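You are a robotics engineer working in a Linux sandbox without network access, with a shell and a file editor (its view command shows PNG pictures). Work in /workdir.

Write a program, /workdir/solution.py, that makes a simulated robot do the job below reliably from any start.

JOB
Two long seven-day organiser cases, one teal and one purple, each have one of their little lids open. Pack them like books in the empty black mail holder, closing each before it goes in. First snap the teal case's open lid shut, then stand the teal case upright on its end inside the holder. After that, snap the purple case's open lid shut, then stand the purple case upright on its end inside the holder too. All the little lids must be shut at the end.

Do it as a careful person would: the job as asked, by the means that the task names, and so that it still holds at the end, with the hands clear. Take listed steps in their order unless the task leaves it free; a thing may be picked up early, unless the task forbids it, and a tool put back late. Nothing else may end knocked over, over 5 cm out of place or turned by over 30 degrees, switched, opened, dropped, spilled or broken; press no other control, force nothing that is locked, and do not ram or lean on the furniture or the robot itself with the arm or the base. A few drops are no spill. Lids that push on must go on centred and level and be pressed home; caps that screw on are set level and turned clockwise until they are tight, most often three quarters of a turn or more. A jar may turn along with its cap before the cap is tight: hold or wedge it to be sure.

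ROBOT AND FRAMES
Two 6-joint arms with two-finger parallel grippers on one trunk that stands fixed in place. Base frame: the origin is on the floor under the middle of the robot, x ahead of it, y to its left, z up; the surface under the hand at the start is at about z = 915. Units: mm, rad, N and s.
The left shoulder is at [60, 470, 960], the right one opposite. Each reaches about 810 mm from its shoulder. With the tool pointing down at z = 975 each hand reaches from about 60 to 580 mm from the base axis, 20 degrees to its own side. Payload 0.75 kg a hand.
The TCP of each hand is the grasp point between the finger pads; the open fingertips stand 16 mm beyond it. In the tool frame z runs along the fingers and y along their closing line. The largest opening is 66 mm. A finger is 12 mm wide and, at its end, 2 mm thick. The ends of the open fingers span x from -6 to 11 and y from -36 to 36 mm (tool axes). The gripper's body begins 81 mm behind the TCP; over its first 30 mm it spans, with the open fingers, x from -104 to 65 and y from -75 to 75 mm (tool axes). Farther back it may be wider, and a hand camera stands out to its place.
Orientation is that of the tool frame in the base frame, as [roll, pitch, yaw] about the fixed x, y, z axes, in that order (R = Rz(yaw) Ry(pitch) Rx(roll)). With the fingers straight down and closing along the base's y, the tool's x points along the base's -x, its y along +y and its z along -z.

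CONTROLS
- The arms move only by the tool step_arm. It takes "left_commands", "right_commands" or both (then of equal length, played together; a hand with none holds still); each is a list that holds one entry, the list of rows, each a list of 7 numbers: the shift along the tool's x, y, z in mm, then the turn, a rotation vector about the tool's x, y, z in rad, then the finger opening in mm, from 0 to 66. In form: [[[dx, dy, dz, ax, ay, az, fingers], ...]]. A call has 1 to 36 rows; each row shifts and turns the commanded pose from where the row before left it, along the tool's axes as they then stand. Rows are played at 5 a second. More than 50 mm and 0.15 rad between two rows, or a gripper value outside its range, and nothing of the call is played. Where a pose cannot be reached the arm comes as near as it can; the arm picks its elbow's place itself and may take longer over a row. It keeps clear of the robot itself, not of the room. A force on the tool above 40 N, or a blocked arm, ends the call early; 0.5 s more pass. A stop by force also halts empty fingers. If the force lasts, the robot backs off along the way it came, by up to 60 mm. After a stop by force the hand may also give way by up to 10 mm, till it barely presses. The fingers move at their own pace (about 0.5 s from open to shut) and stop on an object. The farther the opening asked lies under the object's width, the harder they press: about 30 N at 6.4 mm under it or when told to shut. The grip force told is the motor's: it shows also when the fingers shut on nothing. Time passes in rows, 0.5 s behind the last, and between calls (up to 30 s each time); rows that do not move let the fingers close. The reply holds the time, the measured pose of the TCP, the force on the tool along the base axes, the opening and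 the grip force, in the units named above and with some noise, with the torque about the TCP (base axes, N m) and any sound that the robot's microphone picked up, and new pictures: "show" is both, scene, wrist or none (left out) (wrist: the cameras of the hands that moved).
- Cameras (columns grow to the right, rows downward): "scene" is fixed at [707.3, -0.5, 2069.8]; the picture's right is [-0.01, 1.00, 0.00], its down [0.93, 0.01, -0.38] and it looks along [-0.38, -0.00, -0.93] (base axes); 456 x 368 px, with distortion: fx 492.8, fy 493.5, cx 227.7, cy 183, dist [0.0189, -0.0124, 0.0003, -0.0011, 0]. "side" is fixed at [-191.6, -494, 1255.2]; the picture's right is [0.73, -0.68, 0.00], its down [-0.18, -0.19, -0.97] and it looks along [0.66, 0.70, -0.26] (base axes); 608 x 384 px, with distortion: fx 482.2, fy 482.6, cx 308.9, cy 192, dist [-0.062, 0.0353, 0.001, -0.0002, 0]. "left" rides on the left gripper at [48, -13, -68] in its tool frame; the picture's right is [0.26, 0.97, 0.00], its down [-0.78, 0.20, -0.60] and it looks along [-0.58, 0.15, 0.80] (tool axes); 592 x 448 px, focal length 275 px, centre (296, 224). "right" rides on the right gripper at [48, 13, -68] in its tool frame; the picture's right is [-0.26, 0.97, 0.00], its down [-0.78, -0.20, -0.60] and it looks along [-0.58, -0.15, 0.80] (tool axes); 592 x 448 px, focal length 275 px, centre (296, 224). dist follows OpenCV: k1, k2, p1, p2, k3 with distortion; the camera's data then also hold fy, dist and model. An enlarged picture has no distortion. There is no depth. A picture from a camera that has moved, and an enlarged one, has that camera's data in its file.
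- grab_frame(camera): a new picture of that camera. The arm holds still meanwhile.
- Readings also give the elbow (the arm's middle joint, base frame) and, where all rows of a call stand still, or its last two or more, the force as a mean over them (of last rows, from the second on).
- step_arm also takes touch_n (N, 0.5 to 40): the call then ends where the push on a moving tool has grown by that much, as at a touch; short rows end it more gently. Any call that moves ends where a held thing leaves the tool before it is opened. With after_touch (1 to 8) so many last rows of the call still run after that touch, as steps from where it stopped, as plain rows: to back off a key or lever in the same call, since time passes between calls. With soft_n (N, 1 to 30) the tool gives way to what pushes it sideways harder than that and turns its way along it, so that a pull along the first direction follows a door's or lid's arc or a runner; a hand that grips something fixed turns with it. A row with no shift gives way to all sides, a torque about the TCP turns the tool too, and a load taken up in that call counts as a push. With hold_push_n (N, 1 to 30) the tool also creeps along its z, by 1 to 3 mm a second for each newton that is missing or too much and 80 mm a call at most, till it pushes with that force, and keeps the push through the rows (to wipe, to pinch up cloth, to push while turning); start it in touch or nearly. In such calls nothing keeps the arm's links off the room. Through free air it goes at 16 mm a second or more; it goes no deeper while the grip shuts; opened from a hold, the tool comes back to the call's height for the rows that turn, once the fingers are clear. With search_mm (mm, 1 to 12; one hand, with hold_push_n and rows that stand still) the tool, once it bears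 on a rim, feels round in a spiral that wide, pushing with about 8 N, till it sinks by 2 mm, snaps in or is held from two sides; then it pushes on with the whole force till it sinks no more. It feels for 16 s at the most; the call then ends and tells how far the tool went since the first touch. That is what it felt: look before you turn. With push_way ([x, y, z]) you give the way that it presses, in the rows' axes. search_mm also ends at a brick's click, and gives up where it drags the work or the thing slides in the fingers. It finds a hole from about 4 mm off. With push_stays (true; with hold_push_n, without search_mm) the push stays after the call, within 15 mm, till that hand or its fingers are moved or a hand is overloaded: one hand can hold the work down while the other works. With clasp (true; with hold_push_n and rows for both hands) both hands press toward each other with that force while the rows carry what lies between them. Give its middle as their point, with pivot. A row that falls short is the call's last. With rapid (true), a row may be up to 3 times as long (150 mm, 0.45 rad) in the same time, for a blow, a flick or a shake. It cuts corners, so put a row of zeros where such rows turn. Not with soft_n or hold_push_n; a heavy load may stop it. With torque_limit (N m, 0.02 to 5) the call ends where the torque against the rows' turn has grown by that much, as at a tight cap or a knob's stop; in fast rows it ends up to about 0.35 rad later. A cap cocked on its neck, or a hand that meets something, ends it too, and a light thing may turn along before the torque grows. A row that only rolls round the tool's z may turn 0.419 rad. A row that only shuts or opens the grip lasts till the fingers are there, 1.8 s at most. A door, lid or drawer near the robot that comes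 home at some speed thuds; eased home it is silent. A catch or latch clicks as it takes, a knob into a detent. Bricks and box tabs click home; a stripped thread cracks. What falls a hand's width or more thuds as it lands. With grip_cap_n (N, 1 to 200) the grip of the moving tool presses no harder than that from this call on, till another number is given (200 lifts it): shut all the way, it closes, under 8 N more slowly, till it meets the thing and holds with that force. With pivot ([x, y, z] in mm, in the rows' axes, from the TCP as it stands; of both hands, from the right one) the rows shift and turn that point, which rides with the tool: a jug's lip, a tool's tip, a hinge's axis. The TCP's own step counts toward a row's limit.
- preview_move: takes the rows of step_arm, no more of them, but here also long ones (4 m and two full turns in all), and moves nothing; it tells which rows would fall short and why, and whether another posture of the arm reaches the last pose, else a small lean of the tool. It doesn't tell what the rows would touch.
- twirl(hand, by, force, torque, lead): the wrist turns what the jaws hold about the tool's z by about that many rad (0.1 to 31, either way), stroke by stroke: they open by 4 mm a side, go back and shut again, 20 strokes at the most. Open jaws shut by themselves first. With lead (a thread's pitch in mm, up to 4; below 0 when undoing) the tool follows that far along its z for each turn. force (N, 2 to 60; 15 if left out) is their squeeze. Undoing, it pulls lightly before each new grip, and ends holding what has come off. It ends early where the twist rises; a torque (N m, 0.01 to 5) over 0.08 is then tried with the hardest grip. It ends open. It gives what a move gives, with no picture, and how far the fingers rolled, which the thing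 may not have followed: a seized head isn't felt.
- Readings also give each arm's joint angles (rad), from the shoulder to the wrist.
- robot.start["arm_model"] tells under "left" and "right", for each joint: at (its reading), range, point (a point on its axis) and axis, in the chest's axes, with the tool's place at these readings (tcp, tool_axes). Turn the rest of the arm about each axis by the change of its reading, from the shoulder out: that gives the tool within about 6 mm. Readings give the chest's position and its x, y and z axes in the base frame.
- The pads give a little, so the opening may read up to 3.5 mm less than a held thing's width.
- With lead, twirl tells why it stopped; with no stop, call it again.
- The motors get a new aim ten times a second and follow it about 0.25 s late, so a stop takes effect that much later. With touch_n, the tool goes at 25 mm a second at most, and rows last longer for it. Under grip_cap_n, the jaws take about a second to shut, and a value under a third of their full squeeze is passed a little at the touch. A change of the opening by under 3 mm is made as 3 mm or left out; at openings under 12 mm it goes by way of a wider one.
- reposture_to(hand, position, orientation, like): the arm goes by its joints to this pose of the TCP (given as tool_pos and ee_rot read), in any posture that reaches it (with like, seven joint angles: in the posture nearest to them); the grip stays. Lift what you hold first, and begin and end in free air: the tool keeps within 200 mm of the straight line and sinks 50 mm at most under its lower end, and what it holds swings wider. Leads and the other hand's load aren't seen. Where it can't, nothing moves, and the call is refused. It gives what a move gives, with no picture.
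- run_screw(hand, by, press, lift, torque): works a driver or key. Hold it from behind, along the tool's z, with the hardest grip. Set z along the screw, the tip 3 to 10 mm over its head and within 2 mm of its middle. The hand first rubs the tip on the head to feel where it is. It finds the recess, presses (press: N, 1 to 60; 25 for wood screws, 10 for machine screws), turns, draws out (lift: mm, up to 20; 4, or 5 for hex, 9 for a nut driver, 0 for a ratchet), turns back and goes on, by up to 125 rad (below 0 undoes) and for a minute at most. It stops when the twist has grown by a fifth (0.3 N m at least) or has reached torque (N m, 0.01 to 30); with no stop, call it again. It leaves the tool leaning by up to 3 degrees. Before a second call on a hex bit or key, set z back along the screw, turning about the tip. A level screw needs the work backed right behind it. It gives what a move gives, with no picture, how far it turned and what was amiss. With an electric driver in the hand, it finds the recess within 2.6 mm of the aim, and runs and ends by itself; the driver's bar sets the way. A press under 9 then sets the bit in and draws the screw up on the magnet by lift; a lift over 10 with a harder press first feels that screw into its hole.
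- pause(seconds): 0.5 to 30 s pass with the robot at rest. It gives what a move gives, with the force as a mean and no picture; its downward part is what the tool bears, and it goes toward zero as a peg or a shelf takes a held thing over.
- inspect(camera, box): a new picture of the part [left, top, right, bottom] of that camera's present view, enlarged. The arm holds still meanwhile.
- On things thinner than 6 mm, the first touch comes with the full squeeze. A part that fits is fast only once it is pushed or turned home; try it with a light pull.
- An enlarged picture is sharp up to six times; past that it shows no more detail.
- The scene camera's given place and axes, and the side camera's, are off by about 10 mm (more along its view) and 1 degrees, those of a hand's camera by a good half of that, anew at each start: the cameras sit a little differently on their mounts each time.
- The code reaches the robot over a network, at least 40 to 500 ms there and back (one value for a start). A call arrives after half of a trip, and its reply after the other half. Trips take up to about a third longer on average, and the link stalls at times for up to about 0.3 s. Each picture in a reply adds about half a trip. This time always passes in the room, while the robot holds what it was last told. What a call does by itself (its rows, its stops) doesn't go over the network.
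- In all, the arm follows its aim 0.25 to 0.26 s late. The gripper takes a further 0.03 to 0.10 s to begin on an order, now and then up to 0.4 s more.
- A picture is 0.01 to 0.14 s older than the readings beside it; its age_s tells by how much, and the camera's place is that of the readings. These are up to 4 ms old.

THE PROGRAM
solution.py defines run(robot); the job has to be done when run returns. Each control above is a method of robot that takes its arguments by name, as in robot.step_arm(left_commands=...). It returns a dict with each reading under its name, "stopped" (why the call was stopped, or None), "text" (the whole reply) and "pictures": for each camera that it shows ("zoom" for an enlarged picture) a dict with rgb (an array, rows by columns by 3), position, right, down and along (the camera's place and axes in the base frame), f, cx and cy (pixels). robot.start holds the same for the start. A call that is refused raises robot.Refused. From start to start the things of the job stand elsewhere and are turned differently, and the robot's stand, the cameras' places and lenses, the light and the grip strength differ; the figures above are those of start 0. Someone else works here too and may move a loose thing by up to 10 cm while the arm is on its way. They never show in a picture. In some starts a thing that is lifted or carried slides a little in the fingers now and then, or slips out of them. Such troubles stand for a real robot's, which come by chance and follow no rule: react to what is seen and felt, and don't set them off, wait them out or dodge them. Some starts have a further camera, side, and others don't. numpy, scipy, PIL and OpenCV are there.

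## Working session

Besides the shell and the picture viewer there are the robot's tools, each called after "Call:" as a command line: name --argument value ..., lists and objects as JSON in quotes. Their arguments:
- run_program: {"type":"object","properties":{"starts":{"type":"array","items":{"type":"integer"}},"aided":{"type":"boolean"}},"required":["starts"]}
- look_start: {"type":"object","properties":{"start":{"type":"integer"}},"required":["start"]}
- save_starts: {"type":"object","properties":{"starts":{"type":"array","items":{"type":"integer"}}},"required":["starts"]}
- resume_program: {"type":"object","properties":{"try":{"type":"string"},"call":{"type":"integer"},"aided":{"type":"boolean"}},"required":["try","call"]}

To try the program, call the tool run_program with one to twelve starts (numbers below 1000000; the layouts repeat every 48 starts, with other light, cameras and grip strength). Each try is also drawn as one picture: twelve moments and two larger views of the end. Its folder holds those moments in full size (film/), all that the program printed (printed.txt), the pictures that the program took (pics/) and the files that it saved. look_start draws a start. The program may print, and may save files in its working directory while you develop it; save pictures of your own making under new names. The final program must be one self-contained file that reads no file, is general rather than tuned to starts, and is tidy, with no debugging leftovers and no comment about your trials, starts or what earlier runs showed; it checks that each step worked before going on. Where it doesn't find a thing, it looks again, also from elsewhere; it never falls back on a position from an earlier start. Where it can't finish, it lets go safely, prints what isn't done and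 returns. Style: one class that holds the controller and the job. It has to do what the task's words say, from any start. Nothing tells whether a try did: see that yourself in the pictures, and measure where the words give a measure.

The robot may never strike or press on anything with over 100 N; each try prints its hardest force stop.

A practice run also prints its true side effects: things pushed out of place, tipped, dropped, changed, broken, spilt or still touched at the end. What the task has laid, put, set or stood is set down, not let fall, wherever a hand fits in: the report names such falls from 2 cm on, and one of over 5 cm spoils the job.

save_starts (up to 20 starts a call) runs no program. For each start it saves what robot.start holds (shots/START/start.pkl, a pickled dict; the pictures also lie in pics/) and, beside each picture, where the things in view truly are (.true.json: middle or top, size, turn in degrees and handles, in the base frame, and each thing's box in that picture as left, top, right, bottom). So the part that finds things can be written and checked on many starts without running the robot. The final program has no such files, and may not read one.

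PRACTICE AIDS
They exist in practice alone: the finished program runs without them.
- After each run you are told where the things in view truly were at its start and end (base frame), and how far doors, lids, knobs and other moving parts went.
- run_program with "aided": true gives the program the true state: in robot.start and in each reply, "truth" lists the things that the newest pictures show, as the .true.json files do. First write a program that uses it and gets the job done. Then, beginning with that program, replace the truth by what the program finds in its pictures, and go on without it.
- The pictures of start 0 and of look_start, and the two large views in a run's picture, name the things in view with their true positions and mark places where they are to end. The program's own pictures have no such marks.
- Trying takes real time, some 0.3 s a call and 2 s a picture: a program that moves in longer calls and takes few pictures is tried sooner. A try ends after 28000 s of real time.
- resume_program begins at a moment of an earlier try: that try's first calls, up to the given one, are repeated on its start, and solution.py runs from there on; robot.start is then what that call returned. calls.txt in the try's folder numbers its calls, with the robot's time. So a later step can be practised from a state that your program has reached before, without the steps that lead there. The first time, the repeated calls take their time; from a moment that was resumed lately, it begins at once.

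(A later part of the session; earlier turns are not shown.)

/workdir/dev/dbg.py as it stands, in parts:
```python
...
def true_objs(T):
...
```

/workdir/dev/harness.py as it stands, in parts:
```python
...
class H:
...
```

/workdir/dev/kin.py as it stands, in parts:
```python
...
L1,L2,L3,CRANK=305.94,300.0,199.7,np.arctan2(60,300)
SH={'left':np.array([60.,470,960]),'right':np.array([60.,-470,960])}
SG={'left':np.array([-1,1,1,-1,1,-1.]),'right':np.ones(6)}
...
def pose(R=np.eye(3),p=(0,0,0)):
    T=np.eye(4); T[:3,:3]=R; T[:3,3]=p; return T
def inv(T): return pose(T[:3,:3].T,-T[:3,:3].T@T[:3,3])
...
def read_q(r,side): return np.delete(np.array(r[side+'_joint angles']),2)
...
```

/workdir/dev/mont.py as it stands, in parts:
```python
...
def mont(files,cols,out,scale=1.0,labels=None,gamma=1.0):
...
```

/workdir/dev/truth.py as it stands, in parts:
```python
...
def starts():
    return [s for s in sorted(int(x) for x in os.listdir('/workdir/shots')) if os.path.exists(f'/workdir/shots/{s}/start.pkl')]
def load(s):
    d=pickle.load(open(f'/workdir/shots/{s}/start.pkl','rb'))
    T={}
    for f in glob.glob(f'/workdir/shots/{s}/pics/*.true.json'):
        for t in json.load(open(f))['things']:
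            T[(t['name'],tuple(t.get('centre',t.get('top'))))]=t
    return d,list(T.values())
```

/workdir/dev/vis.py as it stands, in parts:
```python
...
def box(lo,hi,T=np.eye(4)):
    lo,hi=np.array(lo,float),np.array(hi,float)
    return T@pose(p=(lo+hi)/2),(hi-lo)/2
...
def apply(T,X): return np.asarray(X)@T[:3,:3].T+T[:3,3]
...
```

```bash
cd /workdir; cat dev/kin.py dev/vis.py
```

```text
import numpy as np
from scipy.spatial.transform import Rotation as Rot
L1,L2,L3,CRANK=305.94,300.0,199.7,np.arctan2(60,300)
SH={'left':np.array([60.,470,960]),'right':np.array([60.,-470,960])}
SG={'left':np.array([-1,1,1,-1,1,-1.]),'right':np.ones(6)}
LO=np.array([-3.05433,-1.81514,0.03491,-3.05433,-1.8326,-3.05433]); HI=np.array([3.05433,1.22173,3.10669,3.05433,2.19911,3.05433])
def Rx(a): c,s=np.cos(a),np.sin(a); return np.array([[1,0,0],[0,c,-s],[0,s,c]])
def Ry(a): c,s=np.cos(a),np.sin(a); return np.array([[c,0,s],[0,1,0],[-s,0,c]])
def Rz(a): c,s=np.cos(a),np.sin(a); return np.array([[c,-s,0],[s,c,0],[0,0,1]])
def pose(R=np.eye(3),p=(0,0,0)):
    T=np.eye(4); T[:3,:3]=R; T[:3,3]=p; return T
def inv(T): return pose(T[:3,:3].T,-T[:3,:3].T@T[:3,3])
def wrap(a): return (a+np.pi)%(2*np.pi)-np.pi
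def fk(side,q):
    a=np.asarray(q)*SG[side]
    Z=Rz(a[0]); e=SH[side]+Z@Ry(a[1]+CRANK)[:,2]*L1
    F=Z@Ry(a[1]+a[2]); w=e+F[:,2]*L2
    R=F@Rz(a[3])@Ry(a[4])@Rz(a[5])
    return pose(R,w+R[:,2]*L3)
def ik(side,T):
    w=T[:3,3]-T[:3,2]*L3-SH[side]
    r=np.hypot(w[0],w[1]); d=np.linalg.norm(w)
    if d>L1+L2-0.01 or d<60: return []
    phi=np.arctan2(w[1],w[0])
    up=np.arctan2(r,w[2])-np.arccos((L1*L1+d*d-L2*L2)/(2*L1*d))
    bend=np.pi-np.arccos((L1*L1+L2*L2-d*d)/(2*L1*L2))
    q2=up-CRANK; q3=bend+CRANK
    M=(Rz(phi)@Ry(q2+q3)).T@T[:3,:3]
    out=[]
    for s in (1,-1):
        q5=s*np.arccos(np.clip(M[2,2],-1,1))
        q=np.array([phi,q2,q3,np.arctan2(s*M[1,2],s*M[0,2]),q5,np.arctan2(s*M[2,1],-s*M[2,0])])*SG[side]
        out.append(q)
    return out
def margin(q): return min((q-LO).min(),(HI-q).min())
def read_q(r,side): return np.delete(np.array(r[side+'_joint angles']),2)
def read_T(r,side): return pose(Rot.from_euler('xyz',r[side+'_ee_rot']).as_matrix(),r[side+'_tool_pos'])
import cv2
TOP=915.0
CASE=np.array([238.,44.,26.]); LID=dict(l=52.,w=32.8,t=2.,tab=(14.,5.,11.),tab_at=49.3)
HOLDER=dict(l=200.,w=80.,h=110.,plate=250.,t=3.)
def box(lo,hi,T=np.eye(4)):
    lo,hi=np.array(lo,float),np.array(hi,float)
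    return T@pose(p=(lo+hi)/2),(hi-lo)/2
def lid_frame(i,angle=0.):
    "x along the case, -y along the lid, origin on the hinge"
    return pose(Rx(-angle),(34.*(i-3),22,27))
def case_boxes(lid=None,angle=np.radians(70)):
    out=[box((-119,-22,0),(119,22,26))]
    a,b,c=LID['tab']
    for i in range(7):
        F=lid_frame(i,angle if i==lid else 0)
        out.append(box((-LID['w']/2,-LID['l'],-1),(LID['w']/2,0,1),F))
        out.append(box((-a/2,-LID['tab_at']-b/2,1),(a/2,-LID['tab_at']+b/2,1+c),F))
    return out
def holder_boxes():
    l,w,h,H,t=HOLDER['l']/2,HOLDER['w']/2,HOLDER['h'],HOLDER['plate'],HOLDER['t']
    return [box((-l,-w,0),(l,-w+t,h)),box((-l,-w+t,0),(-l+t,w-t,h)),box((l-t,-w+t,0),(l,w-t,h)),box((-l,w-t,0),(l,w,H)),box((-l,-w,0),(l,w,4))]
def apply(T,X): return np.asarray(X)@T[:3,:3].T+T[:3,3]
SIGNS=np.array([[a,b,c] for a in(-1,1) for b in(-1,1) for c in(-1,1)],float)
def corners(b): return apply(b[0],SIGNS*b[1])
def edge_points(boxes,step):
    P,D=[],[]
    for T,h in boxes:
        for k in range(3):
            if h[k]<2: continue
            n=max(1,int(2*h[k]/step)); t=((np.arange(n)+.5)/n*2-1)*h[k]
            for s in SIGNS[SIGNS[:,k]>0]:
                X=np.tile(s*h,(n,1)); X[:,k]=t
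                P.append(apply(T,X)); D.append(np.tile(T[:3,k],(n,1)))
    return np.vstack(P),np.vstack(D)
def cast(boxes,origin,rays):
    "first box hit by each ray (-1: none), the ray parameter and the face"
    best=np.full(len(rays),np.inf); which=np.full(len(rays),-1); face=np.zeros(len(rays),int)
    for i,(T,h) in enumerate(boxes):
        o=(origin-T[:3,3])@T[:3,:3]; d=rays@T[:3,:3]; d=np.where(abs(d)<1e-9,1e-9,d)
        a=(-np.sign(d)*h-o)/d; near=a.max(1); far=((np.sign(d)*h-o)/d).min(1)
        hit=(near<far)&(near>0)&(near<best)
        best[hit]=near[hit]; which[hit]=i; k=a[hit].argmax(1); face[hit]=2*k+(d[hit,k]<0)
    return which,best,face
def make_view(p):
    rgb=np.ascontiguousarray(p['rgb']); K=np.array([[p['f'],0,p['cx']-.5],[0,p.get('fy',p['f']),p['cy']-.5],[0,0,1]])
    if 'dist' in p: rgb=cv2.undistort(rgb,K,np.array(p['dist'],float))
    U,_,Vt=np.linalg.svd(np.c_[p['right'],p['down'],p['along']])
    im=cv2.GaussianBlur(rgb.astype(np.float32),(0,0),0.7)
    px=im[::3,::3].reshape(-1,3); y=px.mean(1)
    ok=(y>70)&(px.max(1)<250)&(np.ptp(px,axis=1)<0.3*y)
    if ok.sum()>100:
        px=px[ok]; px=px[px.mean(1)>=np.median(px.mean(1))]
        white=np.median(px/px.mean(1,keepdims=True),0); im=im/white.astype(np.float32)
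    return dict(T=pose(U@Vt,p['position']),K=K,im=im,rgb=rgb)
def tint(im,colour):
    "0..1: how surely the pixels have a case's colour"
    r,g,b=im[...,0],im[...,1],im[...,2]; y=(r+g+b)/3+25
    c=(np.minimum(g,b+0.05*y)-r)/y-np.maximum(0,b-g-.12*y)/y if colour=='teal' else (np.minimum(r+.08*y,b)-g)/y-np.maximum(0,r-b)/y
    if colour=='purple': c=np.minimum(c,(r-g)/y*4+.1)
    lo,hi=(0.06,0.17) if colour=='teal' else (0.1,0.2)
    return np.clip((c-lo)/(hi-lo),0,1)
def pix(K,X): return X[...,:2]/np.maximum(X[...,2:],1.)*K[[0,1],[0,1]]+K[:2,2]
def rays_of(K,u): return np.c_[(u-K[:2,2])/K[[0,1],[0,1]],np.ones(len(u))]
def sample(im,u):
    u=np.asarray(u,np.float32); sh=u.shape[:-1]; u=u.reshape(sh[0],-1,2)
    return cv2.remap(im,u,None,cv2.INTER_LINEAR,borderMode=cv2.BORDER_REPLICATE).reshape(sh+im.shape[2:])
def seen_edges(view,M,boxes,P,D,gap=1.5):
    "M: object->camera. visible edge samples with pixel, normal and the (box,face) on either side"
    K=view['K']; X=apply(M,P); u=pix(K,X); h,w=view['im'].shape[:2]
    t=pix(K,X+D@M[:3,:3].T)-u; L=np.linalg.norm(t,axis=1)
    ok=(X[:,2]>15)&(u>4).all(1)&(u<(w-5,h-5)).all(1)&(L*X[:,2]/K[0,0]>.2)
    if 'hidden' in view: ok[ok]=view['hidden'][u[ok,1].astype(int),u[ok,0].astype(int)]==0
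    eye=inv(M)[:3,3]; i=np.flatnonzero(ok)
    i=i[cast(boxes,eye,P[i]-eye)[1]>1-1.0/X[i,2]]
    n=(t[i]/L[i,None])@[[0,1],[-1,0]]; u=u[i]
    sides=[cast(boxes,eye,rays_of(K,u+s*gap*n)@M[:3,:3]) for s in(-1,1)]
    return i,u,n,sides
def profiles(im,u,n,reach):
    s=np.arange(-reach,reach+1.); t=n@[[0,1],[-1,0]]
    return sum(sample(im,(u+k*t)[:,None]+s[None,:,None]*n[:,None]) for k in(-1.5,0,1.5))/3
def peak(score,fine,reach):
    "offset of the best candidate in each profile, refined on 'fine'"
    m=score.shape[1]//2; s=np.arange(-m,m+1); r=np.arange(len(score))
    k=(score*np.exp(-.5*(s/(.9*reach))**2)*(abs(s)<=reach)).argmax(1); val=score[r,k]
    k=np.clip(k,2,2*m-2); k=k+np.stack([fine[r,k+j] for j in(-1,0,1)],1).argmax(1)-1
    a,b,c=fine[r,k-1],fine[r,k],fine[r,k+1]
    return s[k]+np.clip(.5*(a-c)/np.minimum(a-2*b+c,-1e-6),-.5,.5),val
def shifted(A,k): return np.roll(A,-k,axis=1)
def match_case(view,M,colour,lid,reach,details=True):
    boxes=case_boxes(lid); scale=view['K'][0,0]/max(60,np.linalg.norm(M[:3,3]))
    P,D=edge_points(boxes,np.clip(6/scale,2.5,6)); ne=len(P)
    ys=np.linspace(-27,19,12)
    S=np.array([(34.*(i-2.5),y,27.8) for i in range(6) if lid not in(i,i+1) for y in ys])
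    P=np.vstack([P,S]); D=np.vstack([D,np.tile((0,1,0),(len(S),1))])
    i,u,n,(A,B)=seen_edges(view,M,boxes,P,D)
    if len(i)<5: return None
    kind=[np.where(s[0]<0,0,np.where(s[0]%2==1,2,1)) for s in(A,B)]   # 0 none, 1 dark, 2 light lid
    flip=kind[0]<kind[1]; n[flip]*=-1; hi,lo=np.maximum(*kind),np.minimum(*kind)
    seam=i>=ne; outline=~seam&(lo==0)&(hi>0)
    near_seam=(abs((P[i,0]+119+17)%34-17)<1.5)&(abs(P[i,0])<110)&(P[i,2]<29)&(abs(D[i,1])>.9)
    top=np.where(flip,B[2],A[2])==5
    step=~seam&(lo==1)&(hi==2)&~near_seam&top
    keep=(outline&~near_seam)|(details&(seam|step))
    i,u,n,seam,outline=i[keep],u[keep],n[keep],seam[keep],outline[keep]
    if len(i)<5: return None
    I=profiles(view['im'],u,n,reach+5); C=tint(I,colour); Y=np.log(I.mean(2)+15)
    grad=np.linalg.norm(shifted(I,1)-shifted(I,-1),axis=2)
    inner=(shifted(C,-2)+shifted(C,-3))/2; outer=(shifted(C,2)+shifted(C,3))/2
    edge=np.maximum(inner-outer,0)*np.minimum(1,.4+grad/60)*(1+grad/400)
    fall=np.maximum(shifted(Y,-1)-shifted(Y,1),0)*inner*outer*2
    w=int(np.clip(round(1.3*scale+.5),2,4))
    dark=np.maximum(np.minimum(shifted(Y,w),shifted(Y,-w))-Y,0)*shifted(C,w)*shifted(C,-w)*3
    score=np.where(outline[:,None],edge,np.where(seam[:,None],dark,fall))
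    off,val=peak(score,np.where(seam[:,None],-Y,grad),reach)
    ok=val>.2
    if 'hidden' in view: ok&=sample(view['hidden'],(u+off[:,None]*n)[:,None])[:,0]==0
    return dict(P=P[i][ok],n=n[ok],u=(u+off[:,None]*n)[ok],tried=len(i))
def match_holder(view,M,reach):
    boxes=holder_boxes(); scale=view['K'][0,0]/max(60,np.linalg.norm(M[:3,3]))
    l,w,h,H,t=HOLDER['l']/2,HOLDER['w']/2,HOLDER['h'],HOLDER['plate'],HOLDER['t']
    shape=[box((-l,-w,0),(l,w-t,h)),box((-l,w-t,0),(l,w,H))]
    P,D=edge_points(shape,np.clip(6/scale,3,8)); ne=len(P)
    P2,D2=edge_points([box((-l+t,-w+t,h),(l-t,w-t,h))],np.clip(6/scale,3,8))
    P2,k=np.unique(P2,axis=0,return_index=True); P=np.vstack([P,P2]); D=np.vstack([D,D2[k]])
    i,u,n,(A,B)=seen_edges(view,M,shape,P,D)
    if len(i)<5: return None
    mouth=i>=ne; outline=~mouth&((A[0]<0)!=(B[0]<0))
    centre=pix(view['K'],apply(M,P[i]*(.98,.9,1)))
    flip=np.where(mouth,((centre-u)*n).sum(1)>0,A[0]<0); n[flip]*=-1
    keep=outline|mouth; i,u,n,mouth=i[keep],u[keep],n[keep],mouth[keep]
    if len(i)<5: return None
    I=profiles(view['im'],u,n,reach+5); G=I.mean(2); Y=np.log(G+8)
    plain=1-np.maximum(tint(I,'teal'),tint(I,'purple'))
    rise=np.maximum(shifted(Y,1)+shifted(Y,2)-shifted(Y,-1)-shifted(Y,-2),0)/2*shifted(plain,2)*shifted(plain,3)
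    inside=np.minimum(shifted(G,-3),shifted(G,-2))
    rise=rise*np.clip((110-inside)/40,0,1)*np.where(mouth[:,None],np.clip((110-shifted(G,3))/40,0,1),1)
    off,val=peak(rise,shifted(G,1)-shifted(G,-1),reach)
    ok=val>.18
    if 'hidden' in view: ok&=sample(view['hidden'],(u+off[:,None]*n)[:,None])[:,0]==0
    return dict(P=P[i][ok],n=n[ok],u=(u+off[:,None]*n)[ok],tried=len(i),w=np.where(mouth[ok],.4,np.clip(val[ok],.3,1)))
def frame(T,sigma):
    "a pose to be adjusted; sigma: prior spread of the shift (mm) and the turn (deg) along the base axes"
    s=np.array(sigma,float)*np.repeat((1,np.pi/180),3)
    return dict(T=T.copy(),T0=T.copy(),info=np.diag(1/s**2))
def twist(A,B): return np.r_[B[:3,3]-A[:3,3],Rot.from_matrix(B[:3,:3]@A[:3,:3].T).as_rotvec()]
def nudge(T,d): return pose(Rot.from_rotvec(d[3:]).as_matrix()@T[:3,:3],T[:3,3]+d[:3])
def adjust(links,reaches=(24,14,8,5,3,3)):
    "links: dict(view, cam frame, mount, obj frame, match(view,M,reach))"
    frames=list({id(f):f for l in links for f in(l['cam'],l['obj'])}.values()); at={id(f):6*k for k,f in enumerate(frames)}
    for reach in reaches:
        for l in links: l['m']=l['match'](l['view'],inv(l['cam']['T']@l['mount'])@l['obj']['T'],reach)
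        for width in(reach/2,reach/3,reach/4):
            A=np.zeros((6*len(frames),)*2); b=np.zeros(len(A))
            for f in frames:
                k=slice(at[id(f)],at[id(f)]+6); A[k,k]+=f['info']; b[k]-=f['info']@twist(f['T0'],f['T'])
            for l in links:
                m=l['m']; l['good']=0; l['share']=0; l['rms']=9
                if m is None or not len(m['P']): continue
                K=l['view']['K']; C=l['cam']['T']@l['mount']; W=apply(l['obj']['T'],m['P']); X=apply(inv(C),W)
                r=((m['u']-pix(K,X))*m['n']).sum(1)
                g=m['n']*K[[0,1],[0,1]]/X[:,2:]; g=np.c_[g,-(g*X[:,:2]).sum(1)/X[:,2]]@C[:3,:3].T
                J=np.zeros((len(r),len(A)))
                for f,s in((l['obj'],1),(l['cam'],-1)): J[:,at[id(f)]:at[id(f)]+6]=s*np.c_[g,np.cross(W-f['T'][:3,3],g)]
                width=max(width,.9); w=m.get('w',1)/(1+(r/width)**2)**2/(2.0*width)**2
                A+=J.T@(J*w[:,None]); b+=J.T@(r*w)
                good=abs(r)<1.5; l['good']=good.sum(); l['share']=good.sum()/m['tried']; l['rms']=np.sqrt((r[good]**2).mean()) if good.any() else 9; l['r']=r
            d=np.linalg.solve(A,b)
            for f in frames: f['T']=nudge(f['T'],d[at[id(f)]:at[id(f)]+6])
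    cov=np.linalg.inv(A)
    for f in frames: k=slice(at[id(f)],at[id(f)]+6); f['cov']=cov[k,k]
def finger_points(gap):
    out=[]
    for s in(-1,1):
        out.append(np.array([(x,s*(gap/2+y),z) for x,y,z in [(-4,0,16),(9,0,16),(-4,2.5,16),(9,2.5,16),(-27,6,-52),(33,6,-45),(-24,28,-45),(30,28,-45),(-22,7,-75),(26,7,-75),(-22,28,-75),(26,28,-75)]]))
    return out
def hide(view,hulls,grow):
    "hulls: point sets in the camera frame"
    m=np.zeros(view['im'].shape[:2],np.uint8)
    for X in hulls:
        front=X[X[:,2]>5]; back=X[X[:,2]<=5]
        if not len(front): continue
        cut=[a+(b-a)*(a[2]-5)/(a[2]-b[2]) for a in front for b in back]
        u=pix(view['K'],np.vstack([front]+cut))
        cv2.fillConvexPoly(m,cv2.convexHull(np.clip(u,-2e4,2e4).astype(np.int32)),1)
    view['hidden']=cv2.dilate(m,cv2.getStructuringElement(cv2.MORPH_ELLIPSE,(2*grow+1,)*2))
FINGER=np.array([(18.2,20.7,-30),(8.3,0.2,18),(8.3,-.2,18),(-1.7,-.3,17.8),(-17.8,3.9,-30)],float)
def finger_lines(gap):
    "points along the outline of both fingers: outer edge, tip, inner edge"
    P,D,S=[],[],[]
    for s in(-1,1):
        V=(FINGER+(0,gap/2,0))*(1,s,1)
        for k,(a,b,n,t0,t1) in enumerate([(0,1,20,.25,.96),(2,3,6,.25,.8),(3,4,20,.04,.9)]):
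            if k and gap<20: continue
            t=np.linspace(t0,t1,n)[:,None]; P.append(V[a]+t*(V[b]-V[a])); D.append(np.tile((V[b]-V[a])/np.linalg.norm(V[b]-V[a]),(n,1))); S.append(np.c_[np.full(n,s),np.full(n,a),t])
    return np.vstack(P),np.vstack(D),np.vstack(S)
def match_fingers(view,M,gap,reach):
    P,D,S=finger_lines(gap); K=view['K']; h,w=view['im'].shape[:2]
    u=pix(K,apply(M,P)); t=pix(K,apply(M,P+.1*D))-u; n=(t/np.linalg.norm(t,axis=1,keepdims=True))@[[0,1],[-1,0]]
    inside=pix(K,apply(M,np.c_[np.zeros(len(P)),S[:,0]*(gap/2+8),np.full(len(P),-20)]))
    n[((inside-u)*n).sum(1)>0]*=-1
    ok=(u>8).all(1)&(u<(w-9,h-9)).all(1); P,u,n,S=P[ok],u[ok],n[ok],S[ok]
    G=profiles(view['im'],u,n,reach+5).max(2); Y=np.log(G+25)
    rise=np.maximum(shifted(Y,1)+shifted(Y,2)-shifted(Y,-1)-shifted(Y,-2),0)/2*np.clip((115-shifted(G,-3))/30,0,1)
    off,val=peak(rise,shifted(G,1)-shifted(G,-1),reach); ok=val>.3
    return dict(P=P[ok],n=n[ok],u=(u+off[:,None]*n)[ok],tried=len(P),S=S[ok])
def coarse_mount(shots,mount):
    "the shift of the camera that lays the finger outlines on the strongest dark-to-bright steps"
    g=np.arange(-13,13.1,1.); grid=np.stack(np.meshgrid(g,g,g),-1).reshape(-1,3); grid=grid[np.linalg.norm(grid,axis=1)<14.5]
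    score=-(grid**2).sum(1)*.02
    for view,gap in shots:
        P,D,S=finger_lines(gap); K=view['K']; M=inv(mount); h,w=view['im'].shape[:2]
        u=pix(K,apply(M,P)); t=pix(K,apply(M,P+.1*D))-u; n=(t/np.linalg.norm(t,axis=1,keepdims=True))@[[0,1],[-1,0]]
        inside=pix(K,apply(M,np.c_[np.zeros(len(P)),S[:,0]*(gap/2+8),np.full(len(P),-20)]))
        n[((inside-u)*n).sum(1)>0]*=-1
        U=pix(K,apply(M,P)[None]-(grid@M[:3,:3].T)[:,None]); Y=np.log(view['im'].max(2)+25)
        score=score+np.clip(sample(Y,U+3*n)-sample(Y,U-3*n),-.5,.7).sum(1)
    return nudge(mount,np.r_[grid[score.argmax()],0,0,0])
```

```bash
cd /workdir; cat dev/harness.py dev/harness2.py dev/exp2.py dev/dbg.py dev/truth.py dev/mont.py dev/mk.sh
```

```text
import pickle
def project(p,X):
    X=np.atleast_2d(X)-p['position']; z=X@p['along']
    return np.c_[X@p['right']/z*p['f']+p['cx'],X@p['down']/z*p.get('fy',p['f'])+p['cy']]
class H:
    def __init__(s,robot):
        s.robot=robot; s.r=robot.start; s.log=[]; s.g={'left':66,'right':66}; s.truth=robot.start.get('truth')
    def T(s,side): return read_T(s.r,side)
    def q(s,side): return read_q(s.r,side)
    def rows(s,side,poses,**kw):
        A=s.T(side); rows=[]
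        for B in poses:
            D=inv(A)@B; rows.append([*map(float,D[:3,3]),*map(float,Rot.from_matrix(D[:3,:3]).as_rotvec()),s.g[side]]); A=B
        for i in range(0,len(rows),36):
            s.r=s.robot.step_arm(**{side+'_commands':[rows[i:i+36]]},**kw)
            if s.r.get('truth'): s.truth=s.r['truth']
            ex=[k+': '+str(v) for k,v in s.r.items() if 'reach' in k or 'sound' in k or 'hear' in k]
            if s.r['stopped'] or ex: print('  !!',s.r['stopped'],ex); break
    def line(s,side,B,mm=25,rad=0.1,**kw):
        A=s.T(side); w=Rot.from_matrix(A[:3,:3].T@B[:3,:3]).as_rotvec()
        n=int(max(1,np.ceil(np.linalg.norm(B[:3,3]-A[:3,3])/mm),np.ceil(np.linalg.norm(w)/rad)))
        s.rows(side,[pose(A[:3,:3]@Rot.from_rotvec(w*t).as_matrix(),A[:3,3]+(B[:3,3]-A[:3,3])*t) for t in np.arange(1,n+1)/n],**kw)
    def err(s,side,B):
        A=s.T(side); return np.round(A[:3,3]-B[:3,3],1),np.round(np.degrees(Rot.from_matrix(A[:3,:3]@B[:3,:3].T).as_rotvec()),1)
    def go(s,side,B,n=2,verbose=True,**kw):
        for i in range(n):
            s.line(side,B,**kw)
            if verbose: print('  go',*s.err(side,B),end=';')
        if verbose: print(np.round(s.q(side),2))
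    def grip(s,side,g,**kw):
        s.g[side]=g; s.rows(side,[s.T(side)]*2,**kw)
    def snap(s,cam,tag=''):
        r=s.robot.grab_frame(camera=cam); p=list(r['pictures'].values())[0]
        s.log.append(dict(tag=tag,cam=cam,pic=p,r={k:v for k,v in s.r.items() if k not in('pictures','arm_model')},truth=r.get('truth'))); return p
    def zoom(s,cam,X,half,tag=''):
        p=s.robot.start['pictures'][cam]; u=project(p,X)[0]; z=(np.array(X)-p['position'])@p['along']; h=half*p['f']/z
        Hh,W=p['rgb'].shape[:2]
        box=[int(max(0,u[0]-h*W/Hh)),int(max(0,u[1]-h)),int(min(W,u[0]+h*W/Hh)),int(min(Hh,u[1]+h))]
        r=s.robot.inspect(camera=cam,box=box); p=r['pictures']['zoom']
        s.log.append(dict(tag=tag,cam=cam,zoom=1,pic=p,r={k:v for k,v in s.r.items() if k not in('pictures','arm_model')},truth=r.get('truth'))); return p
    def save(s): pickle.dump(s.log,open('log.pkl','wb'))
def tool(az,down,roll=0,p=(0,0,0)):
    "tool pointing to azimuth az, 'down' degrees under the horizontal"
    return pose(Rz(np.radians(az))@Ry(np.radians(90+down))@Rz(np.radians(roll)),p)
def true_objs(T):
    out={}
    for t in [t for t in T if t['name']=='pill organiser']:
        F=pose(Rz(np.radians(t['yaw'])),(*t['centre'][:2],915))
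        L=[l for l in T if l['name'].endswith(' lid')]
        if not L: continue
        best=min(L,key=lambda l:abs(apply(inv(F),l['pivot'])[1]-22)+max(0,abs(apply(inv(F),l['pivot'])[0])-105))
        out['purple' if best['name'].startswith('spare') else 'teal']=F
    for t in T:
        if t['name']=='mail holder': out['holder']=pose(Rz(np.radians(t['yaw'])),(*t.get('centre',t.get('top'))[:2],915))
    return out
def deg6(d): return np.round(np.r_[d[:3],np.degrees(d[3:])],1)
np.set_printoptions(suppress=True,linewidth=170)
class H2(H):
    def __init__(s,robot):
        super().__init__(robot); s.O=true_objs(s.truth); s.lid={'teal':3,'purple':5}; s.E=np.eye(4)
    def matcher(s,n):
        if n=='holder': return match_holder
        return lambda v,M,r: match_case(v,M,n,s.lid[n],r,r<=8)
    def calib(s,a):
        shots=[]
        for g in (66,40,0):
            s.grip(a,g); v=make_view(s.snap(a,'calib')); shots.append((v,s.r[a+'_width']))
        m0=inv(s.T(a))@v['T']; cam=frame(m0,[3]*3+[.4]*3); cam['T']=coarse_mount(shots,m0); obj=frame(np.eye(4),[.01]*6)
        ls=[dict(view=v,cam=cam,mount=np.eye(4),obj=obj,match=lambda v,M,r,w=w:match_fingers(v,M,w,r)) for v,w in shots]
        adjust(ls,(8,5,3)); s.mount=cam['T']; print('mount',deg6(twist(m0,s.mount)),[round(l['share'],2) for l in ls])
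    def look(s,a,tag='look',names=None):
        v=make_view(s.snap(a,tag)); Tt=s.T(a)
        hide(v,[apply(inv(s.mount),X) for X in finger_points(s.r[a+'_width'])],8)
        cam=frame(s.E@Tt,[6]*3+[3]*3)
        ls=[dict(view=v,cam=cam,mount=s.mount,obj=frame(s.O[n],[.5,.5,.1,.05,.05,.3]),match=s.matcher(n)) for n in (names or s.O)]
        adjust(ls,(30,20,14,8,8,5,3,3)); s.E=cam['T']@inv(Tt)
        print(' look',deg6(twist(Tt,cam['T'])),[(int(l['good']),round(float(l['share']),2)) for l in ls]); return cam['T']
    def tgo(s,a,B,**kw): s.go(a,inv(s.E)@B,**kw)
    def tell(s,a,tag=''):
        T=s.E@s.T(a); tr=s.truth or []
        extra=[l for l in s.r['text'].split('\n') if not any(l.startswith(k) for k in('clock','left_','right_','chest','left joints','right joints'))]
        print(tag,'in case',np.round(apply(inv(s.O['teal']),T[:3,3]+16*T[:3,2]),1),'F',s.r[a+'_ft_force'],'w',s.r[a+'_width'],s.r[a+'_grip_force'],extra,[(t['name'][:9],t['now']) for t in tr if 'lid' in t['name'] and abs(t['now'])>.05])
def run(robot):
    h=H2(robot); a='right'; C=h.O['teal']
    try:
        h.go(a,tool(0,90,0,(340,-200,1100)),n=1,verbose=False)
        h.go(a,tool(0,75,0,(400,-150,1060)),verbose=False); h.calib(a); h.look(a)
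        def tip(y,z,x=0): return C@tool(0,90,0,(x,y,z+16))@pose(p=(-3,0,0))
        h.tgo(a,tip(42,100),verbose=False); h.look(a)
        h.tgo(a,tip(42,62),verbose=False); h.look(a); h.tell(a,'behind')
        for y,z in [(15,60),(0,56),(-8,48),(-13,39),(-14,32)]:
            h.tgo(a,tip(y,z),n=1,mm=5,verbose=False,show='wrist'); h.tell(a,'arc')
        for i in range(7):
            h.rows(a,[h.T(a)@pose(p=(0,0,2.5))],show='wrist'); h.tell(a,'press')
            if 'click' in h.r['text']: break
        h.zoom('side',C[:3,3],100,'pressed')
        h.tgo(a,tip(-14,90),n=1,verbose=False); h.lid['teal']=None; h.look(a); h.grip(a,66)
        for x in (60,100):
            G=C@tool(0,90,0,(x,-4,21))@pose(p=(-3,0,0))
            h.tgo(a,G@pose(p=(0,0,-45)),verbose=False); h.look(a); h.tgo(a,G@pose(p=(0,0,-45)),n=1,verbose=False); h.tgo(a,G,n=2,mm=10,verbose=False); h.tell(a,'at grasp')
            h.grip(a,0,show='wrist'); h.tell(a,'gripped'); T0=h.T(a)
            h.go(a,T0@pose(p=(0,0,-60)),n=1,mm=8,verbose=False,show='both'); h.tell(a,'lifted'); print([t for t in h.truth if t['name']=='pill organiser'])
            h.r=robot.pause(seconds=5); h.zoom('side',C[:3,3]+(0,0,60),130,'lifted'); h.snap(a,'lifted'); print([t for t in h.log[-2]['truth'] if t['name']=='pill organiser'])
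            if x==100:
                for g in (12,6,3):
                    h.grip(a,0,grip_cap_n=g); h.r=robot.pause(seconds=2); h.tell(a,f'cap{g}'); h.zoom('side',C[:3,3]+(0,0,60),130,f'cap{g}'); print([t for t in h.log[-1]['truth'] if t['name']=='pill organiser'])
            h.go(a,T0,n=1,mm=8,verbose=False); h.grip(a,66); h.go(a,T0@pose(p=(0,0,-50)),n=1,verbose=False)
    finally: h.save()
import sys; sys.path.insert(0,'/workdir/dev')
exec(open('/workdir/dev/kin.py').read()); exec(open('/workdir/dev/vis.py').read())
import pickle
from mont import mont
np.set_printoptions(suppress=True,linewidth=170)
def draw(links,s=1.5):
    v=links[0]['view']; im=(255*(v['rgb'][...,::-1]/255.)**.7).astype(np.uint8)
    if 'hidden' in v: im[v['hidden']>0,0]=120
    im=cv2.resize(im,None,fx=s,fy=s,interpolation=cv2.INTER_CUBIC)
    for l in links:
        m=l.get('m')
        if m is None or not len(m['P']): continue
        u=pix(v['K'],apply(inv(l['cam']['T']@l['mount'])@l['obj']['T'],m['P']))
        for a,b,r in zip(u,m['u'],l['r']):
            p=tuple(np.round((a+.5)*s-.5).astype(int).tolist()); cv2.circle(im,p,1,(0,255,0) if abs(r)<1.5 else (0,0,255),-1)
    return im
def true_objs(T):
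    out={}
    cases=[t for t in T if t['name']=='pill organiser']
    for t in cases:
        F=pose(Rz(np.radians(t['yaw'])),(*t['centre'][:2],915))
        best=min((l for l in T if l['name'].endswith(' lid')),key=lambda l:abs(apply(inv(F),l['pivot'])[1]-22)+max(0,abs(apply(inv(F),l['pivot'])[0])-105))
        out['purple' if best['name'].startswith('spare') else 'teal']=F
    for t in T:
        if t['name']=='mail holder': out['holder']=pose(Rz(np.radians(t['yaw'])),(*t.get('centre',t.get('top'))[:2],915))
    return out
OPEN={'teal':3,'purple':5}
def matcher(n,lid='open'):
    if n=='holder': return match_holder
    return lambda v,M,r: match_case(v,M,n,OPEN[n] if lid=='open' else None,r,r<=8)
def deg6(d): return np.round(np.r_[d[:3],np.degrees(d[3:])],1)
import json,glob,pickle,os
import numpy as np
def starts():
    return [s for s in sorted(int(x) for x in os.listdir('/workdir/shots')) if os.path.exists(f'/workdir/shots/{s}/start.pkl')]
def load(s):
    d=pickle.load(open(f'/workdir/shots/{s}/start.pkl','rb'))
    T={}
    for f in glob.glob(f'/workdir/shots/{s}/pics/*.true.json'):
        for t in json.load(open(f))['things']:
            T[(t['name'],tuple(t.get('centre',t.get('top'))))]=t
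    return d,list(T.values())
import sys,cv2,numpy as np
def mont(files,cols,out,scale=1.0,labels=None,gamma=1.0):
    ims=[]
    for i,f in enumerate(files):
        im=cv2.imread(f) if isinstance(f,str) else f
        if im is None: im=np.zeros((10,10,3),np.uint8)
        if gamma!=1: im=(255*(im/255.)**gamma).astype(np.uint8)
        im=cv2.resize(im,None,fx=scale,fy=scale,interpolation=cv2.INTER_CUBIC if scale>1 else cv2.INTER_AREA)
        if labels: cv2.putText(im,str(labels[i]),(4,16),0,0.55,(0,255,255),2)
        ims.append(im)
    h=max(i.shape[0] for i in ims); w=max(i.shape[1] for i in ims)
    rows=(len(ims)+cols-1)//cols
    M=np.zeros((rows*h,cols*w,3),np.uint8)
    for k,im in enumerate(ims):
        M[k//cols*h:k//cols*h+im.shape[0],k%cols*w:k%cols*w+im.shape[1]]=im
    cv2.imwrite(out,M)
#!/bin/bash
cd /workdir; cat "${@/#/dev/}" > solution.py
```

```bash
cd /workdir; cd dev; python -c "
from mont import mont
mont(['../start0/pics/000_scene.png','../start0/pics/000_side.png','../start0/pics/000_left.png','../start0/pics/000_right.png'],2,'m1.png',1.2)
"; cat ../shots/0/pics/*scene.true.json | head -c 5000
```

```text
{"time_s": 0.0, "things": [{"name": "wednesday lid", "centre": [382.0, -46.0, 971.0], "handles": [[382.0, -45.0, 991.0]], "moves": "turns", "axis": [0.97, -0.24, 0.0], "pivot": [380.0, -55.0, 942.0], "now": 70.0, "shut_open": [0.0, 110.0], "box": [204, 221, 215, 238]}, {"name": "pill organiser", "centre": [385.0, -34.0, 928.0], "size": [238.0, 44.0, 26.0], "yaw": 166.0, "tilt": 0, "foot_top_z": [915.0, 941.0], "box": [191, 186, 237, 287]}, {"name": "mail holder", "top": [375.0, 120.0, 919.0], "size": [180.0, 60.0], "yaw": 0.0}, {"name": "spare friday lid", "centre": [332.0, -143.0, 971.0], "handles": [[332.0, -142.0, 991.0]], "moves": "turns",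 "axis": [1.0, 0.0, 0.0], "pivot": [332.0, -152.0, 942.0], "now": 70.0, "shut_open": [0.0, 110.0], "box": [166, 198, 173, 218]}, {"name": "pill organiser", "centre": [400.0, -130.0, 928.0], "size": [238.0, 44.0, 26.0], "yaw": -180.0, "tilt": 0, "foot_top_z": [915.0, 941.0], "box": [162, 192, 186, 293]}, {"name": "mail holder", "centre": [375.0, 120.0, 1040.0], "size": [200.0, 80.0, 250.0], "yaw": 0.0, "tilt": 0, "foot_top_z": [915.0, 1165.0], "box": [262, 153, 314, 275]}, {"name": "spare saturday lid", "centre": [298.0, -122.0, 943.0], "handles": [[298.0, -103.0, 949.0]], "moves": "turns", "axis": [1.0, 0.0, 0.0], "pivot": [298.0, -152.0, 942.0], "now": -0.0, "shut_open": [0.0, 110.0], "box": [167, 192, 189, 205]}, {"name": "saturday lid", "centre": [288.0, -2.0, 943.0], "handles": [[292.0, 17.0, 949.0]], "moves": "turns", "axis": [0.97, -0.24, 0.0], "pivot": [281.0, -31.0, 942.0], "now": -0.0, "shut_open": [0.0, 110.0], "box": [216, 186, 240, 204]}, {"name": "spare thursday lid", "centre": [366.0, -122.0, 943.0], "handles": [[366.0, -103.0, 949.0]], "moves": "turns", "axis": [1.0, 0.0, 0.0], "pivot": [366.0, -152.0, 942.0], "now": -0.0, "shut_open": [0.0, 110.0], "box": [165, 218, 187, 232]}, {"name": "friday lid", "centre": [321.0, -10.0, 943.0], "handles": [[325.0, 9.0, 949.0]], "moves": "turns", "axis": [0.97, -0.24, 0.0], "pivot": [314.0, -39.0, 942.0], "now": -0.0, "shut_open": [0.0, 110.0], "box": [212, 199, 236, 217]}, {"name": "thursday lid", "centre": [354.0, -18.0, 943.0], "handles": [[358.0, 0.0, 949.0]], "moves": "turns", "axis": [0.97, -0.24, 0.0], "pivot": [347.0, -47.0, 942.0], "now": -0.0, "shut_open": [0.0, 110.0], "box": [208, 212, 233, 230]}, {"name": "spare wednesday lid", "centre": [400.0, -122.0, 943.0], "handles": [[400.0, -103.0, 949.0]], "moves":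 "turns", "axis": [1.0, 0.0, 0.0], "pivot": [400.0, -152.0, 942.0], "now": -0.0, "shut_open": [0.0, 110.0], "box": [164, 232, 187, 246]}, {"name": "sun lotion tube", "centre": [405.0, -265.0, 965.0], "size": [48.0, 34.0, 100.0], "yaw": -155.0, "tilt": 0, "foot_top_z": [915.0, 1015.0], "box": [106, 223, 125, 250]}, {"name": "spare tuesday lid", "centre": [434.0, -122.0, 943.0], "handles": [[434.0, -103.0, 949.0]], "moves": "turns", "axis": [1.0, 0.0, 0.0], "pivot": [434.0, -152.0, 942.0], "now": -0.0, "shut_open": [0.0, 110.0], "box": [163, 247, 187, 260]}, {"name": "hand cream tube", "centre": [470.0, -245.0, 982.0], "size": [48.0, 34.0, 135.0], "yaw": -165.0, "tilt": 0, "foot_top_z": [915.0, 1050.0], "box": [110, 247, 132, 277]}, {"name": "tuesday lid", "centre": [420.0, -34.0, 943.0], "handles": [[424.0, -16.0, 949.0]], "moves": "turns", "axis": [0.97, -0.24, 0.0], "pivot": [413.0, -64.0, 942.0], "now": -0.0, "shut_open": [0.0, 110.0], "box": [200, 239, 225, 257]}]}
```

View /workdir/dev/m1.png

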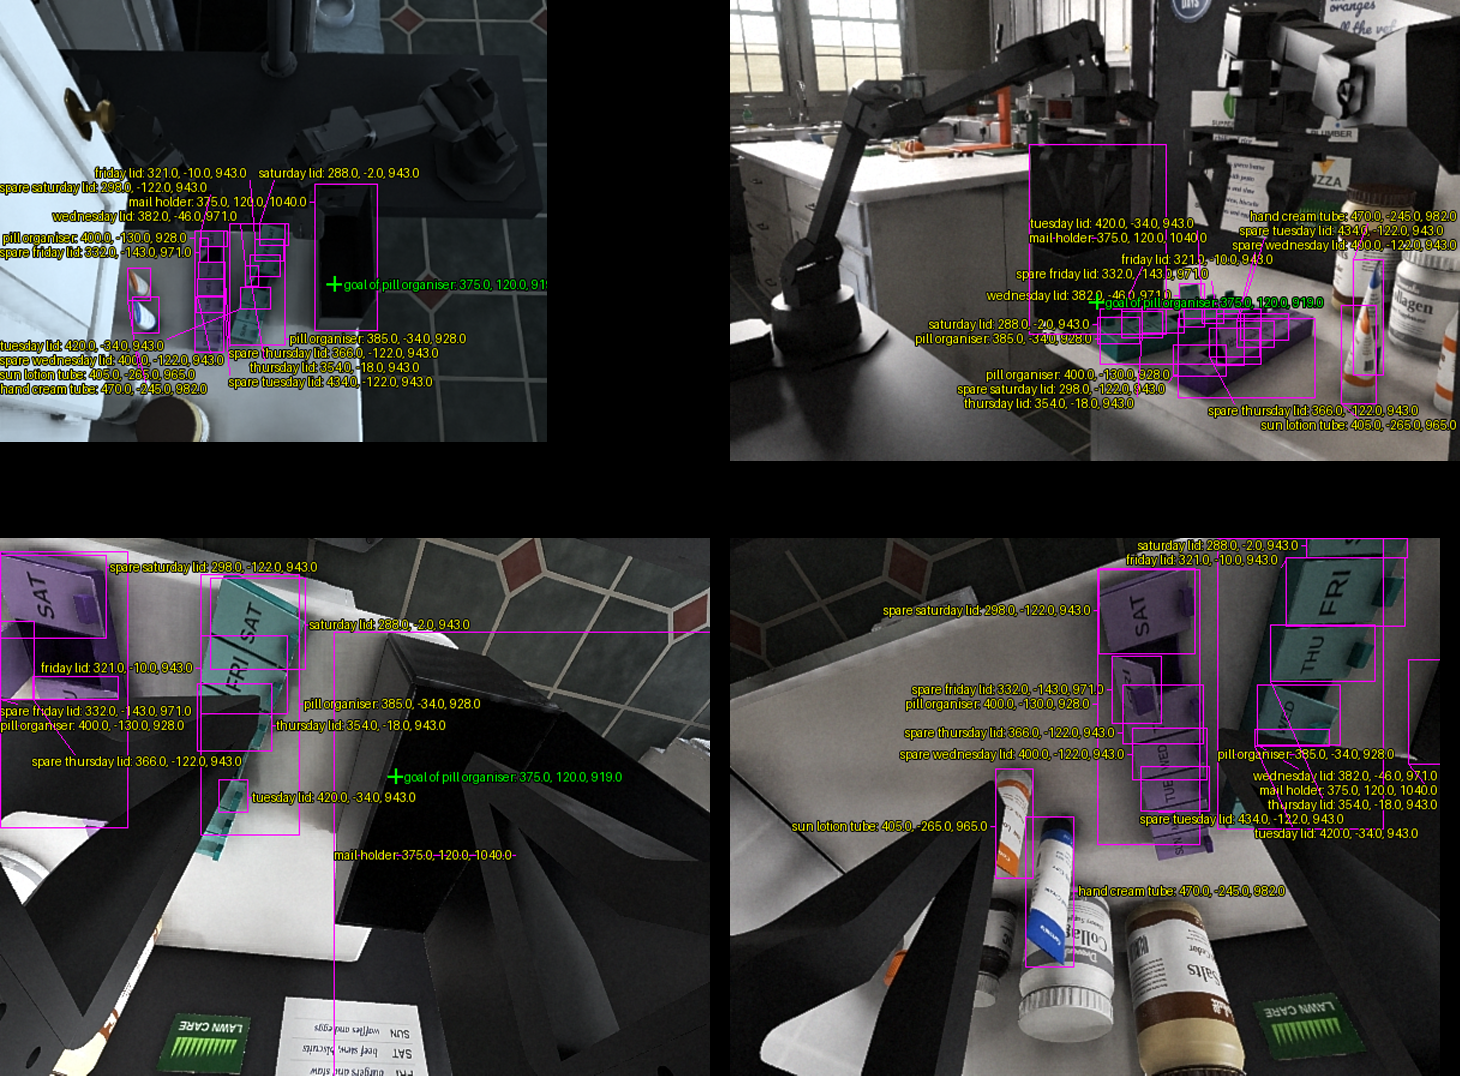

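```bash
cd /workdir/dev; cat > col.py <<'EOF'
def ikv(side,T,branch):
    "vectorised inverse kinematics; nan where out of reach"
    T=np.asarray(T); w=T[...,:3,3]-T[...,:3,2]*L3-SH[side]
    r=np.hypot(w[...,0],w[...,1]); d=np.linalg.norm(w,axis=-1); d=np.where((d>L1+L2-.01)|(d<60),np.nan,d)
    phi=np.arctan2(w[...,1],w[...,0])
    q2=np.arctan2(r,w[...,2])-np.arccos((L1*L1+d*d-L2*L2)/(2*L1*d))-CRANK
    q3=np.pi-np.arccos((L1*L1+L2*L2-d*d)/(2*L1*L2))+CRANK
    M=(turn(2,phi)@turn(1,q2+q3)).swapaxes(-1,-2)@T[...,:3,:3]; s=branch
    return np.stack([phi,q2,q3,np.arctan2(s*M[...,1,2],s*M[...,0,2]),s*np.arccos(np.clip(M[...,2,2],-1,1)),np.arctan2(s*M[...,2,1],-s*M[...,2,0])],-1)*SG[side]
def turn(k,a):
    a=np.asarray(a,float); R=np.zeros(a.shape+(3,3)); i,j=(k+1)%3,(k+2)%3
    R[...,k,k]=1; R[...,i,i]=R[...,j,j]=np.cos(a); R[...,j,i]=np.sin(a); R[...,i,j]=-np.sin(a); return R
def fkv(side,q):
    a=np.moveaxis(np.asarray(q)*SG[side],-1,0)
    Z=turn(2,a[0]); U=Z@turn(1,a[1]); F=Z@turn(1,a[1]+a[2])
    knee=SH[side]+U[...,2]*300; e=knee+U[...,0]*60; w=e+F[...,2]*L2
    R=F@turn(2,a[3])@turn(1,a[4])@turn(2,a[5])
    T=np.zeros(R.shape[:-2]+(4,4)); T[...,:3,:3]=R; T[...,:3,3]=w+R[...,2]*L3; T[...,3,3]=1
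    return T,knee,e,w
def finger_balls(gap):
    out=[]
    for z in np.arange(16,-76,-7.):
        x0,x1=np.interp(z,(-75,-52,18),(-22,-27,-3)),np.interp(z,(-75,-45,18),(26,33,9))
        y0,y1=np.interp(z,(-55,18),(6,0)),np.interp(z,(-45,18),(28,2.5)); r=max(2,(y1-y0)/2)
        for x in np.linspace(x0+.8*r,x1-.8*r,3):
            out+=[(x,s*(gap+y0+y1)/2,z,r) for s in(-1,1)]
    return np.array(out)
def body_balls(side):
    c=13 if side=='right' else -13
    out=[(x,y,-87,15) for x in(-11,15) for y in np.linspace(-66,66,9)]
    out+=[(52+x,c+y,-80+z,6) for x in(-7,7) for y in(-7,7) for z in(-7,7)]+[(36,c,-85,12)]
    out+=[(x,y,-117,20) for x in(-22,0) for y in(-9,9)]
    out+=[(x,y,z,15) for x,z in((-55,-118),(-75,-124),(-98,-109),(-102,-118),(-78,-113)) for y in(-12,12)]
    out+=[(0,0,z,33) for z in(-150,-175,-200)]
    return np.array(out,float)
def arm_balls(side,q,hand):
    T,knee,e,w=fkv(side,q); t=np.linspace(0,1,11)[:,None]
    P=np.concatenate([hand[:,:3]@T[...,:3,:3].swapaxes(-1,-2)+T[...,None,:3,3],e[...,None,:]+t*(w-e)[...,None,:],SH[side]+t[2:]*(knee-SH[side])[...,None,:]],-2)
    return P,np.r_[hand[:,3],np.full(11,35.),np.full(9,38.)]
def gaps(P,r,boxes):
    "least distance of the balls from each box"
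    out=[]; P=P.astype(np.float32)
    for T,h in boxes:
        d=np.abs((P-T[:3,3].astype(np.float32))@T[:3,:3].astype(np.float32))-h.astype(np.float32)
        m=np.maximum(d,0); out.append((np.sqrt(np.einsum('...i,...i',m,m))+np.minimum(d.max(-1),0)-r).min(-1))
    return np.stack(out,-1)
def room_boxes(H):
    return dict(counter=box((-112,-700,-300),(380,33,0),H),fridge=box((378,-700,-300),(800,500,900),H),cabinet=box((-25,-900,425),(400,-330,900),H),
      clutter=box((0,-700,0),(380,-340,150),H),jar=box((235,-450,0),(380,-235,190),H),table=box((-400,-700,700),(210,700,865)),pole=box((-190,-40,860),(-110,40,2000)))
def holder_solid(H):
    return dict(pocket=box((-100,-40,0),(100,40,110),H),plate=box((-100,37,0),(100,40,250),H))
def grasp_pose(e,flip,beta,xg,zg=26.):
    "tool in the case's frame; the end e becomes the top; flip=1: tool x towards the top end"
    z=np.array([-e*np.sin(beta),0,-np.cos(beta)]); x=flip*np.array([e*np.cos(beta),0,-np.sin(beta)])
    return pose(np.c_[x,np.cross(z,x),z],(e*xg,-4,zg))@pose(p=(-3,0,0))
def stand_pose(e,psi,hx,hy=0.,lift=0.):
    "case in the holder's frame; psi: the way its underside faces"
    x=np.array([0,0,e*1.]); z=-np.array([np.cos(psi),np.sin(psi),0])
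    return pose(np.c_[x,np.cross(z,x),z],(hx,hy,4+119+lift))@pose(p=(0,4,-19.5))
EOF
cat > layouts.py <<'EOF'
from dbg import *
from truth import *
out={}
for s in starts():
    d,T=load(s); O=true_objs(T)
    out[s%48]=dict(O=O,q={a:read_q(d,a) for a in SH},start=s)
pickle.dump(out,open('layouts.pkl','wb'))
for k in sorted(out):
    O=out[k]['O']; H=O['holder']; 
    f=lambda T:(*np.round(apply(inv(H),T[:3,3])[:2]).astype(int).tolist(),int(np.round(np.degrees(np.arctan2(*(inv(H)@T)[[1,0],0])))))
    print(k,np.round(H[:2,3]),int(np.degrees(np.arctan2(H[1,0],H[0,0]))),'L',np.round(apply(inv(H),SH['left'])[:2]),'R',np.round(apply(inv(H),SH['right'])[:2]),[f(O[n]) for n in('teal','purple') if n in O])
EOF
python layouts.py
```

```text
0 [375. 120.] 0 L [-315.  350.] R [-315. -590.] [(10, -154, 166), (25, -250, -180)]
1 [392. 138.] 45 L [ -0. 470.] R [-665. -195.] [(52, -112, 164), (-15, -245, 22)]
2 [251. 279.] 45 L [ -0. 270.] R [-665. -395.] [(88, -179, -179), (25, -250, -180)]
3 [375.  15.] 2 L [-299.  466.] R [-332. -474.] [(145, -94, 173), (-7, -240, -172)]
4 [425. 170.] 0 L [-365.  300.] R [-365. -640.] [(-23, -139, 24), (25, -250, 180)]
5 [286. 244.] 45 L [ -0. 320.] R [-665. -345.] [(42, -149, -163), (69, -257, -171)]
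6 [375.  20.] 0 L [-315.  450.] R [-315. -490.] [(120, -147, -17), (59, -259, 169)]
7 [475. 120.] 0 L [-415.  350.] R [-415. -590.] [(39, -154, 8), (26, -238, -1)]
8 [216. 244.] 45 L [ 49. 270.] R [-615. -395.] [(16, -109, 177), (-9, -241, 157)]
9 [375.  70.] 0 L [-315.  400.] R [-315. -540.] [(80, -132, 163), (3, -236, -5)]
10 [251. 209.] 45 L [ 49. 320.] R [-615. -345.] [(21, -107, -14), (1, -229, -1)]
11 [216. 244.] 45 L [ 49. 270.] R [-615. -395.] [(151, -109, -6), (3, -250, -5)]
12 [216. 244.] 45 L [ 49. 270.] R [-615. -395.] [(88, -114, -10), (52, -228, 7)]
13 [375. 120.] 0 L [-315.  350.] R [-315. -590.] [(25, -140, -180), (88, -242, 162)]
14 [375.  20.] 0 L [-315.  450.] R [-315. -490.] [(100, -128, 15), (-9, -244, 169)]
15 [325.  70.] 0 L [-265.  400.] R [-265. -540.] [(33, -118, -3), (-5, -242, 164)]
16 [216. 315.] 45 L [ -1. 220.] R [-665. -445.] [(-2, -138, 159), (25, -250, -180)]
17 [286. 315.] 45 L [-50. 269.] R [-715. -395.] [(-10, -130, -21), (-3, -256, 6)]
18 [375. -30.] 0 L [-315.  500.] R [-315. -440.] [(6, -126, 7), (6, -243, 178)]
19 [216. 244.] 45 L [ 49. 270.] R [-615. -395.] [(52, -112, 6), (10, -236, -19)]
20 [375.  20.] 0 L [-315.  450.] R [-315. -490.] [(17, -124, -11), (34, -240, 171)]
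21 [375.  20.] 0 L [-315.  450.] R [-315. -490.] [(89, -135, -6), (-1, -218, 179)]
22 [375.  20.] 0 L [-315.  450.] R [-315. -490.] [(-2, -154, -7), (60, -233, 2)]
23 [286. 244.] 45 L [ -0. 320.] R [-665. -345.] [(62, -102, -12), (-11, -209, -169)]
24 [322. 138.] 45 L [ 49. 420.] R [-615. -245.] [(165, -127, 161), (-6, -237, 172)]
25 [375.  20.] 0 L [-315.  450.] R [-315. -490.] [(143, -116, 10), (64, -233, -14)]
26 [286. 315.] 45 L [-50. 269.] R [-715. -395.] [(25, -141, -180), (-16, -250, 14)]
27 [375.  20.] 0 L [-315.  450.] R [-315. -490.] [(136, -97, 172), (93, -232, -148)]
28 [216. 244.] 45 L [ 49. 270.] R [-615. -395.] [(74, -151, 178), (25, -250, -180)]Traceback (most recent call last):
  File "/workdir/dev/layouts.py", line 9, in <module>
    O=out[k]['O']; H=O['holder'];
                     ~^^^^^^^^^^
KeyError: 'holder'
```

```bash
cd /workdir/dev; python - <<'EOF'
from dbg import *
from truth import *
for s in starts():
    d,T=load(s); O=true_objs(T)
    if len(O)<3: print(s,list(O),[ (t['name'],t.get('centre')) for t in T if 'lid' not in t['name']])
EOF
```

```text
29 ['teal', 'purple'] [('pill organiser', [314.0, -210.0, 928.0]), ('pill organiser', [350.0, -280.0, 928.0]), ('sun lotion tube', [355.0, -415.0, 965.0]), ('hand cream tube', [420.0, -395.0, 982.0])]
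```

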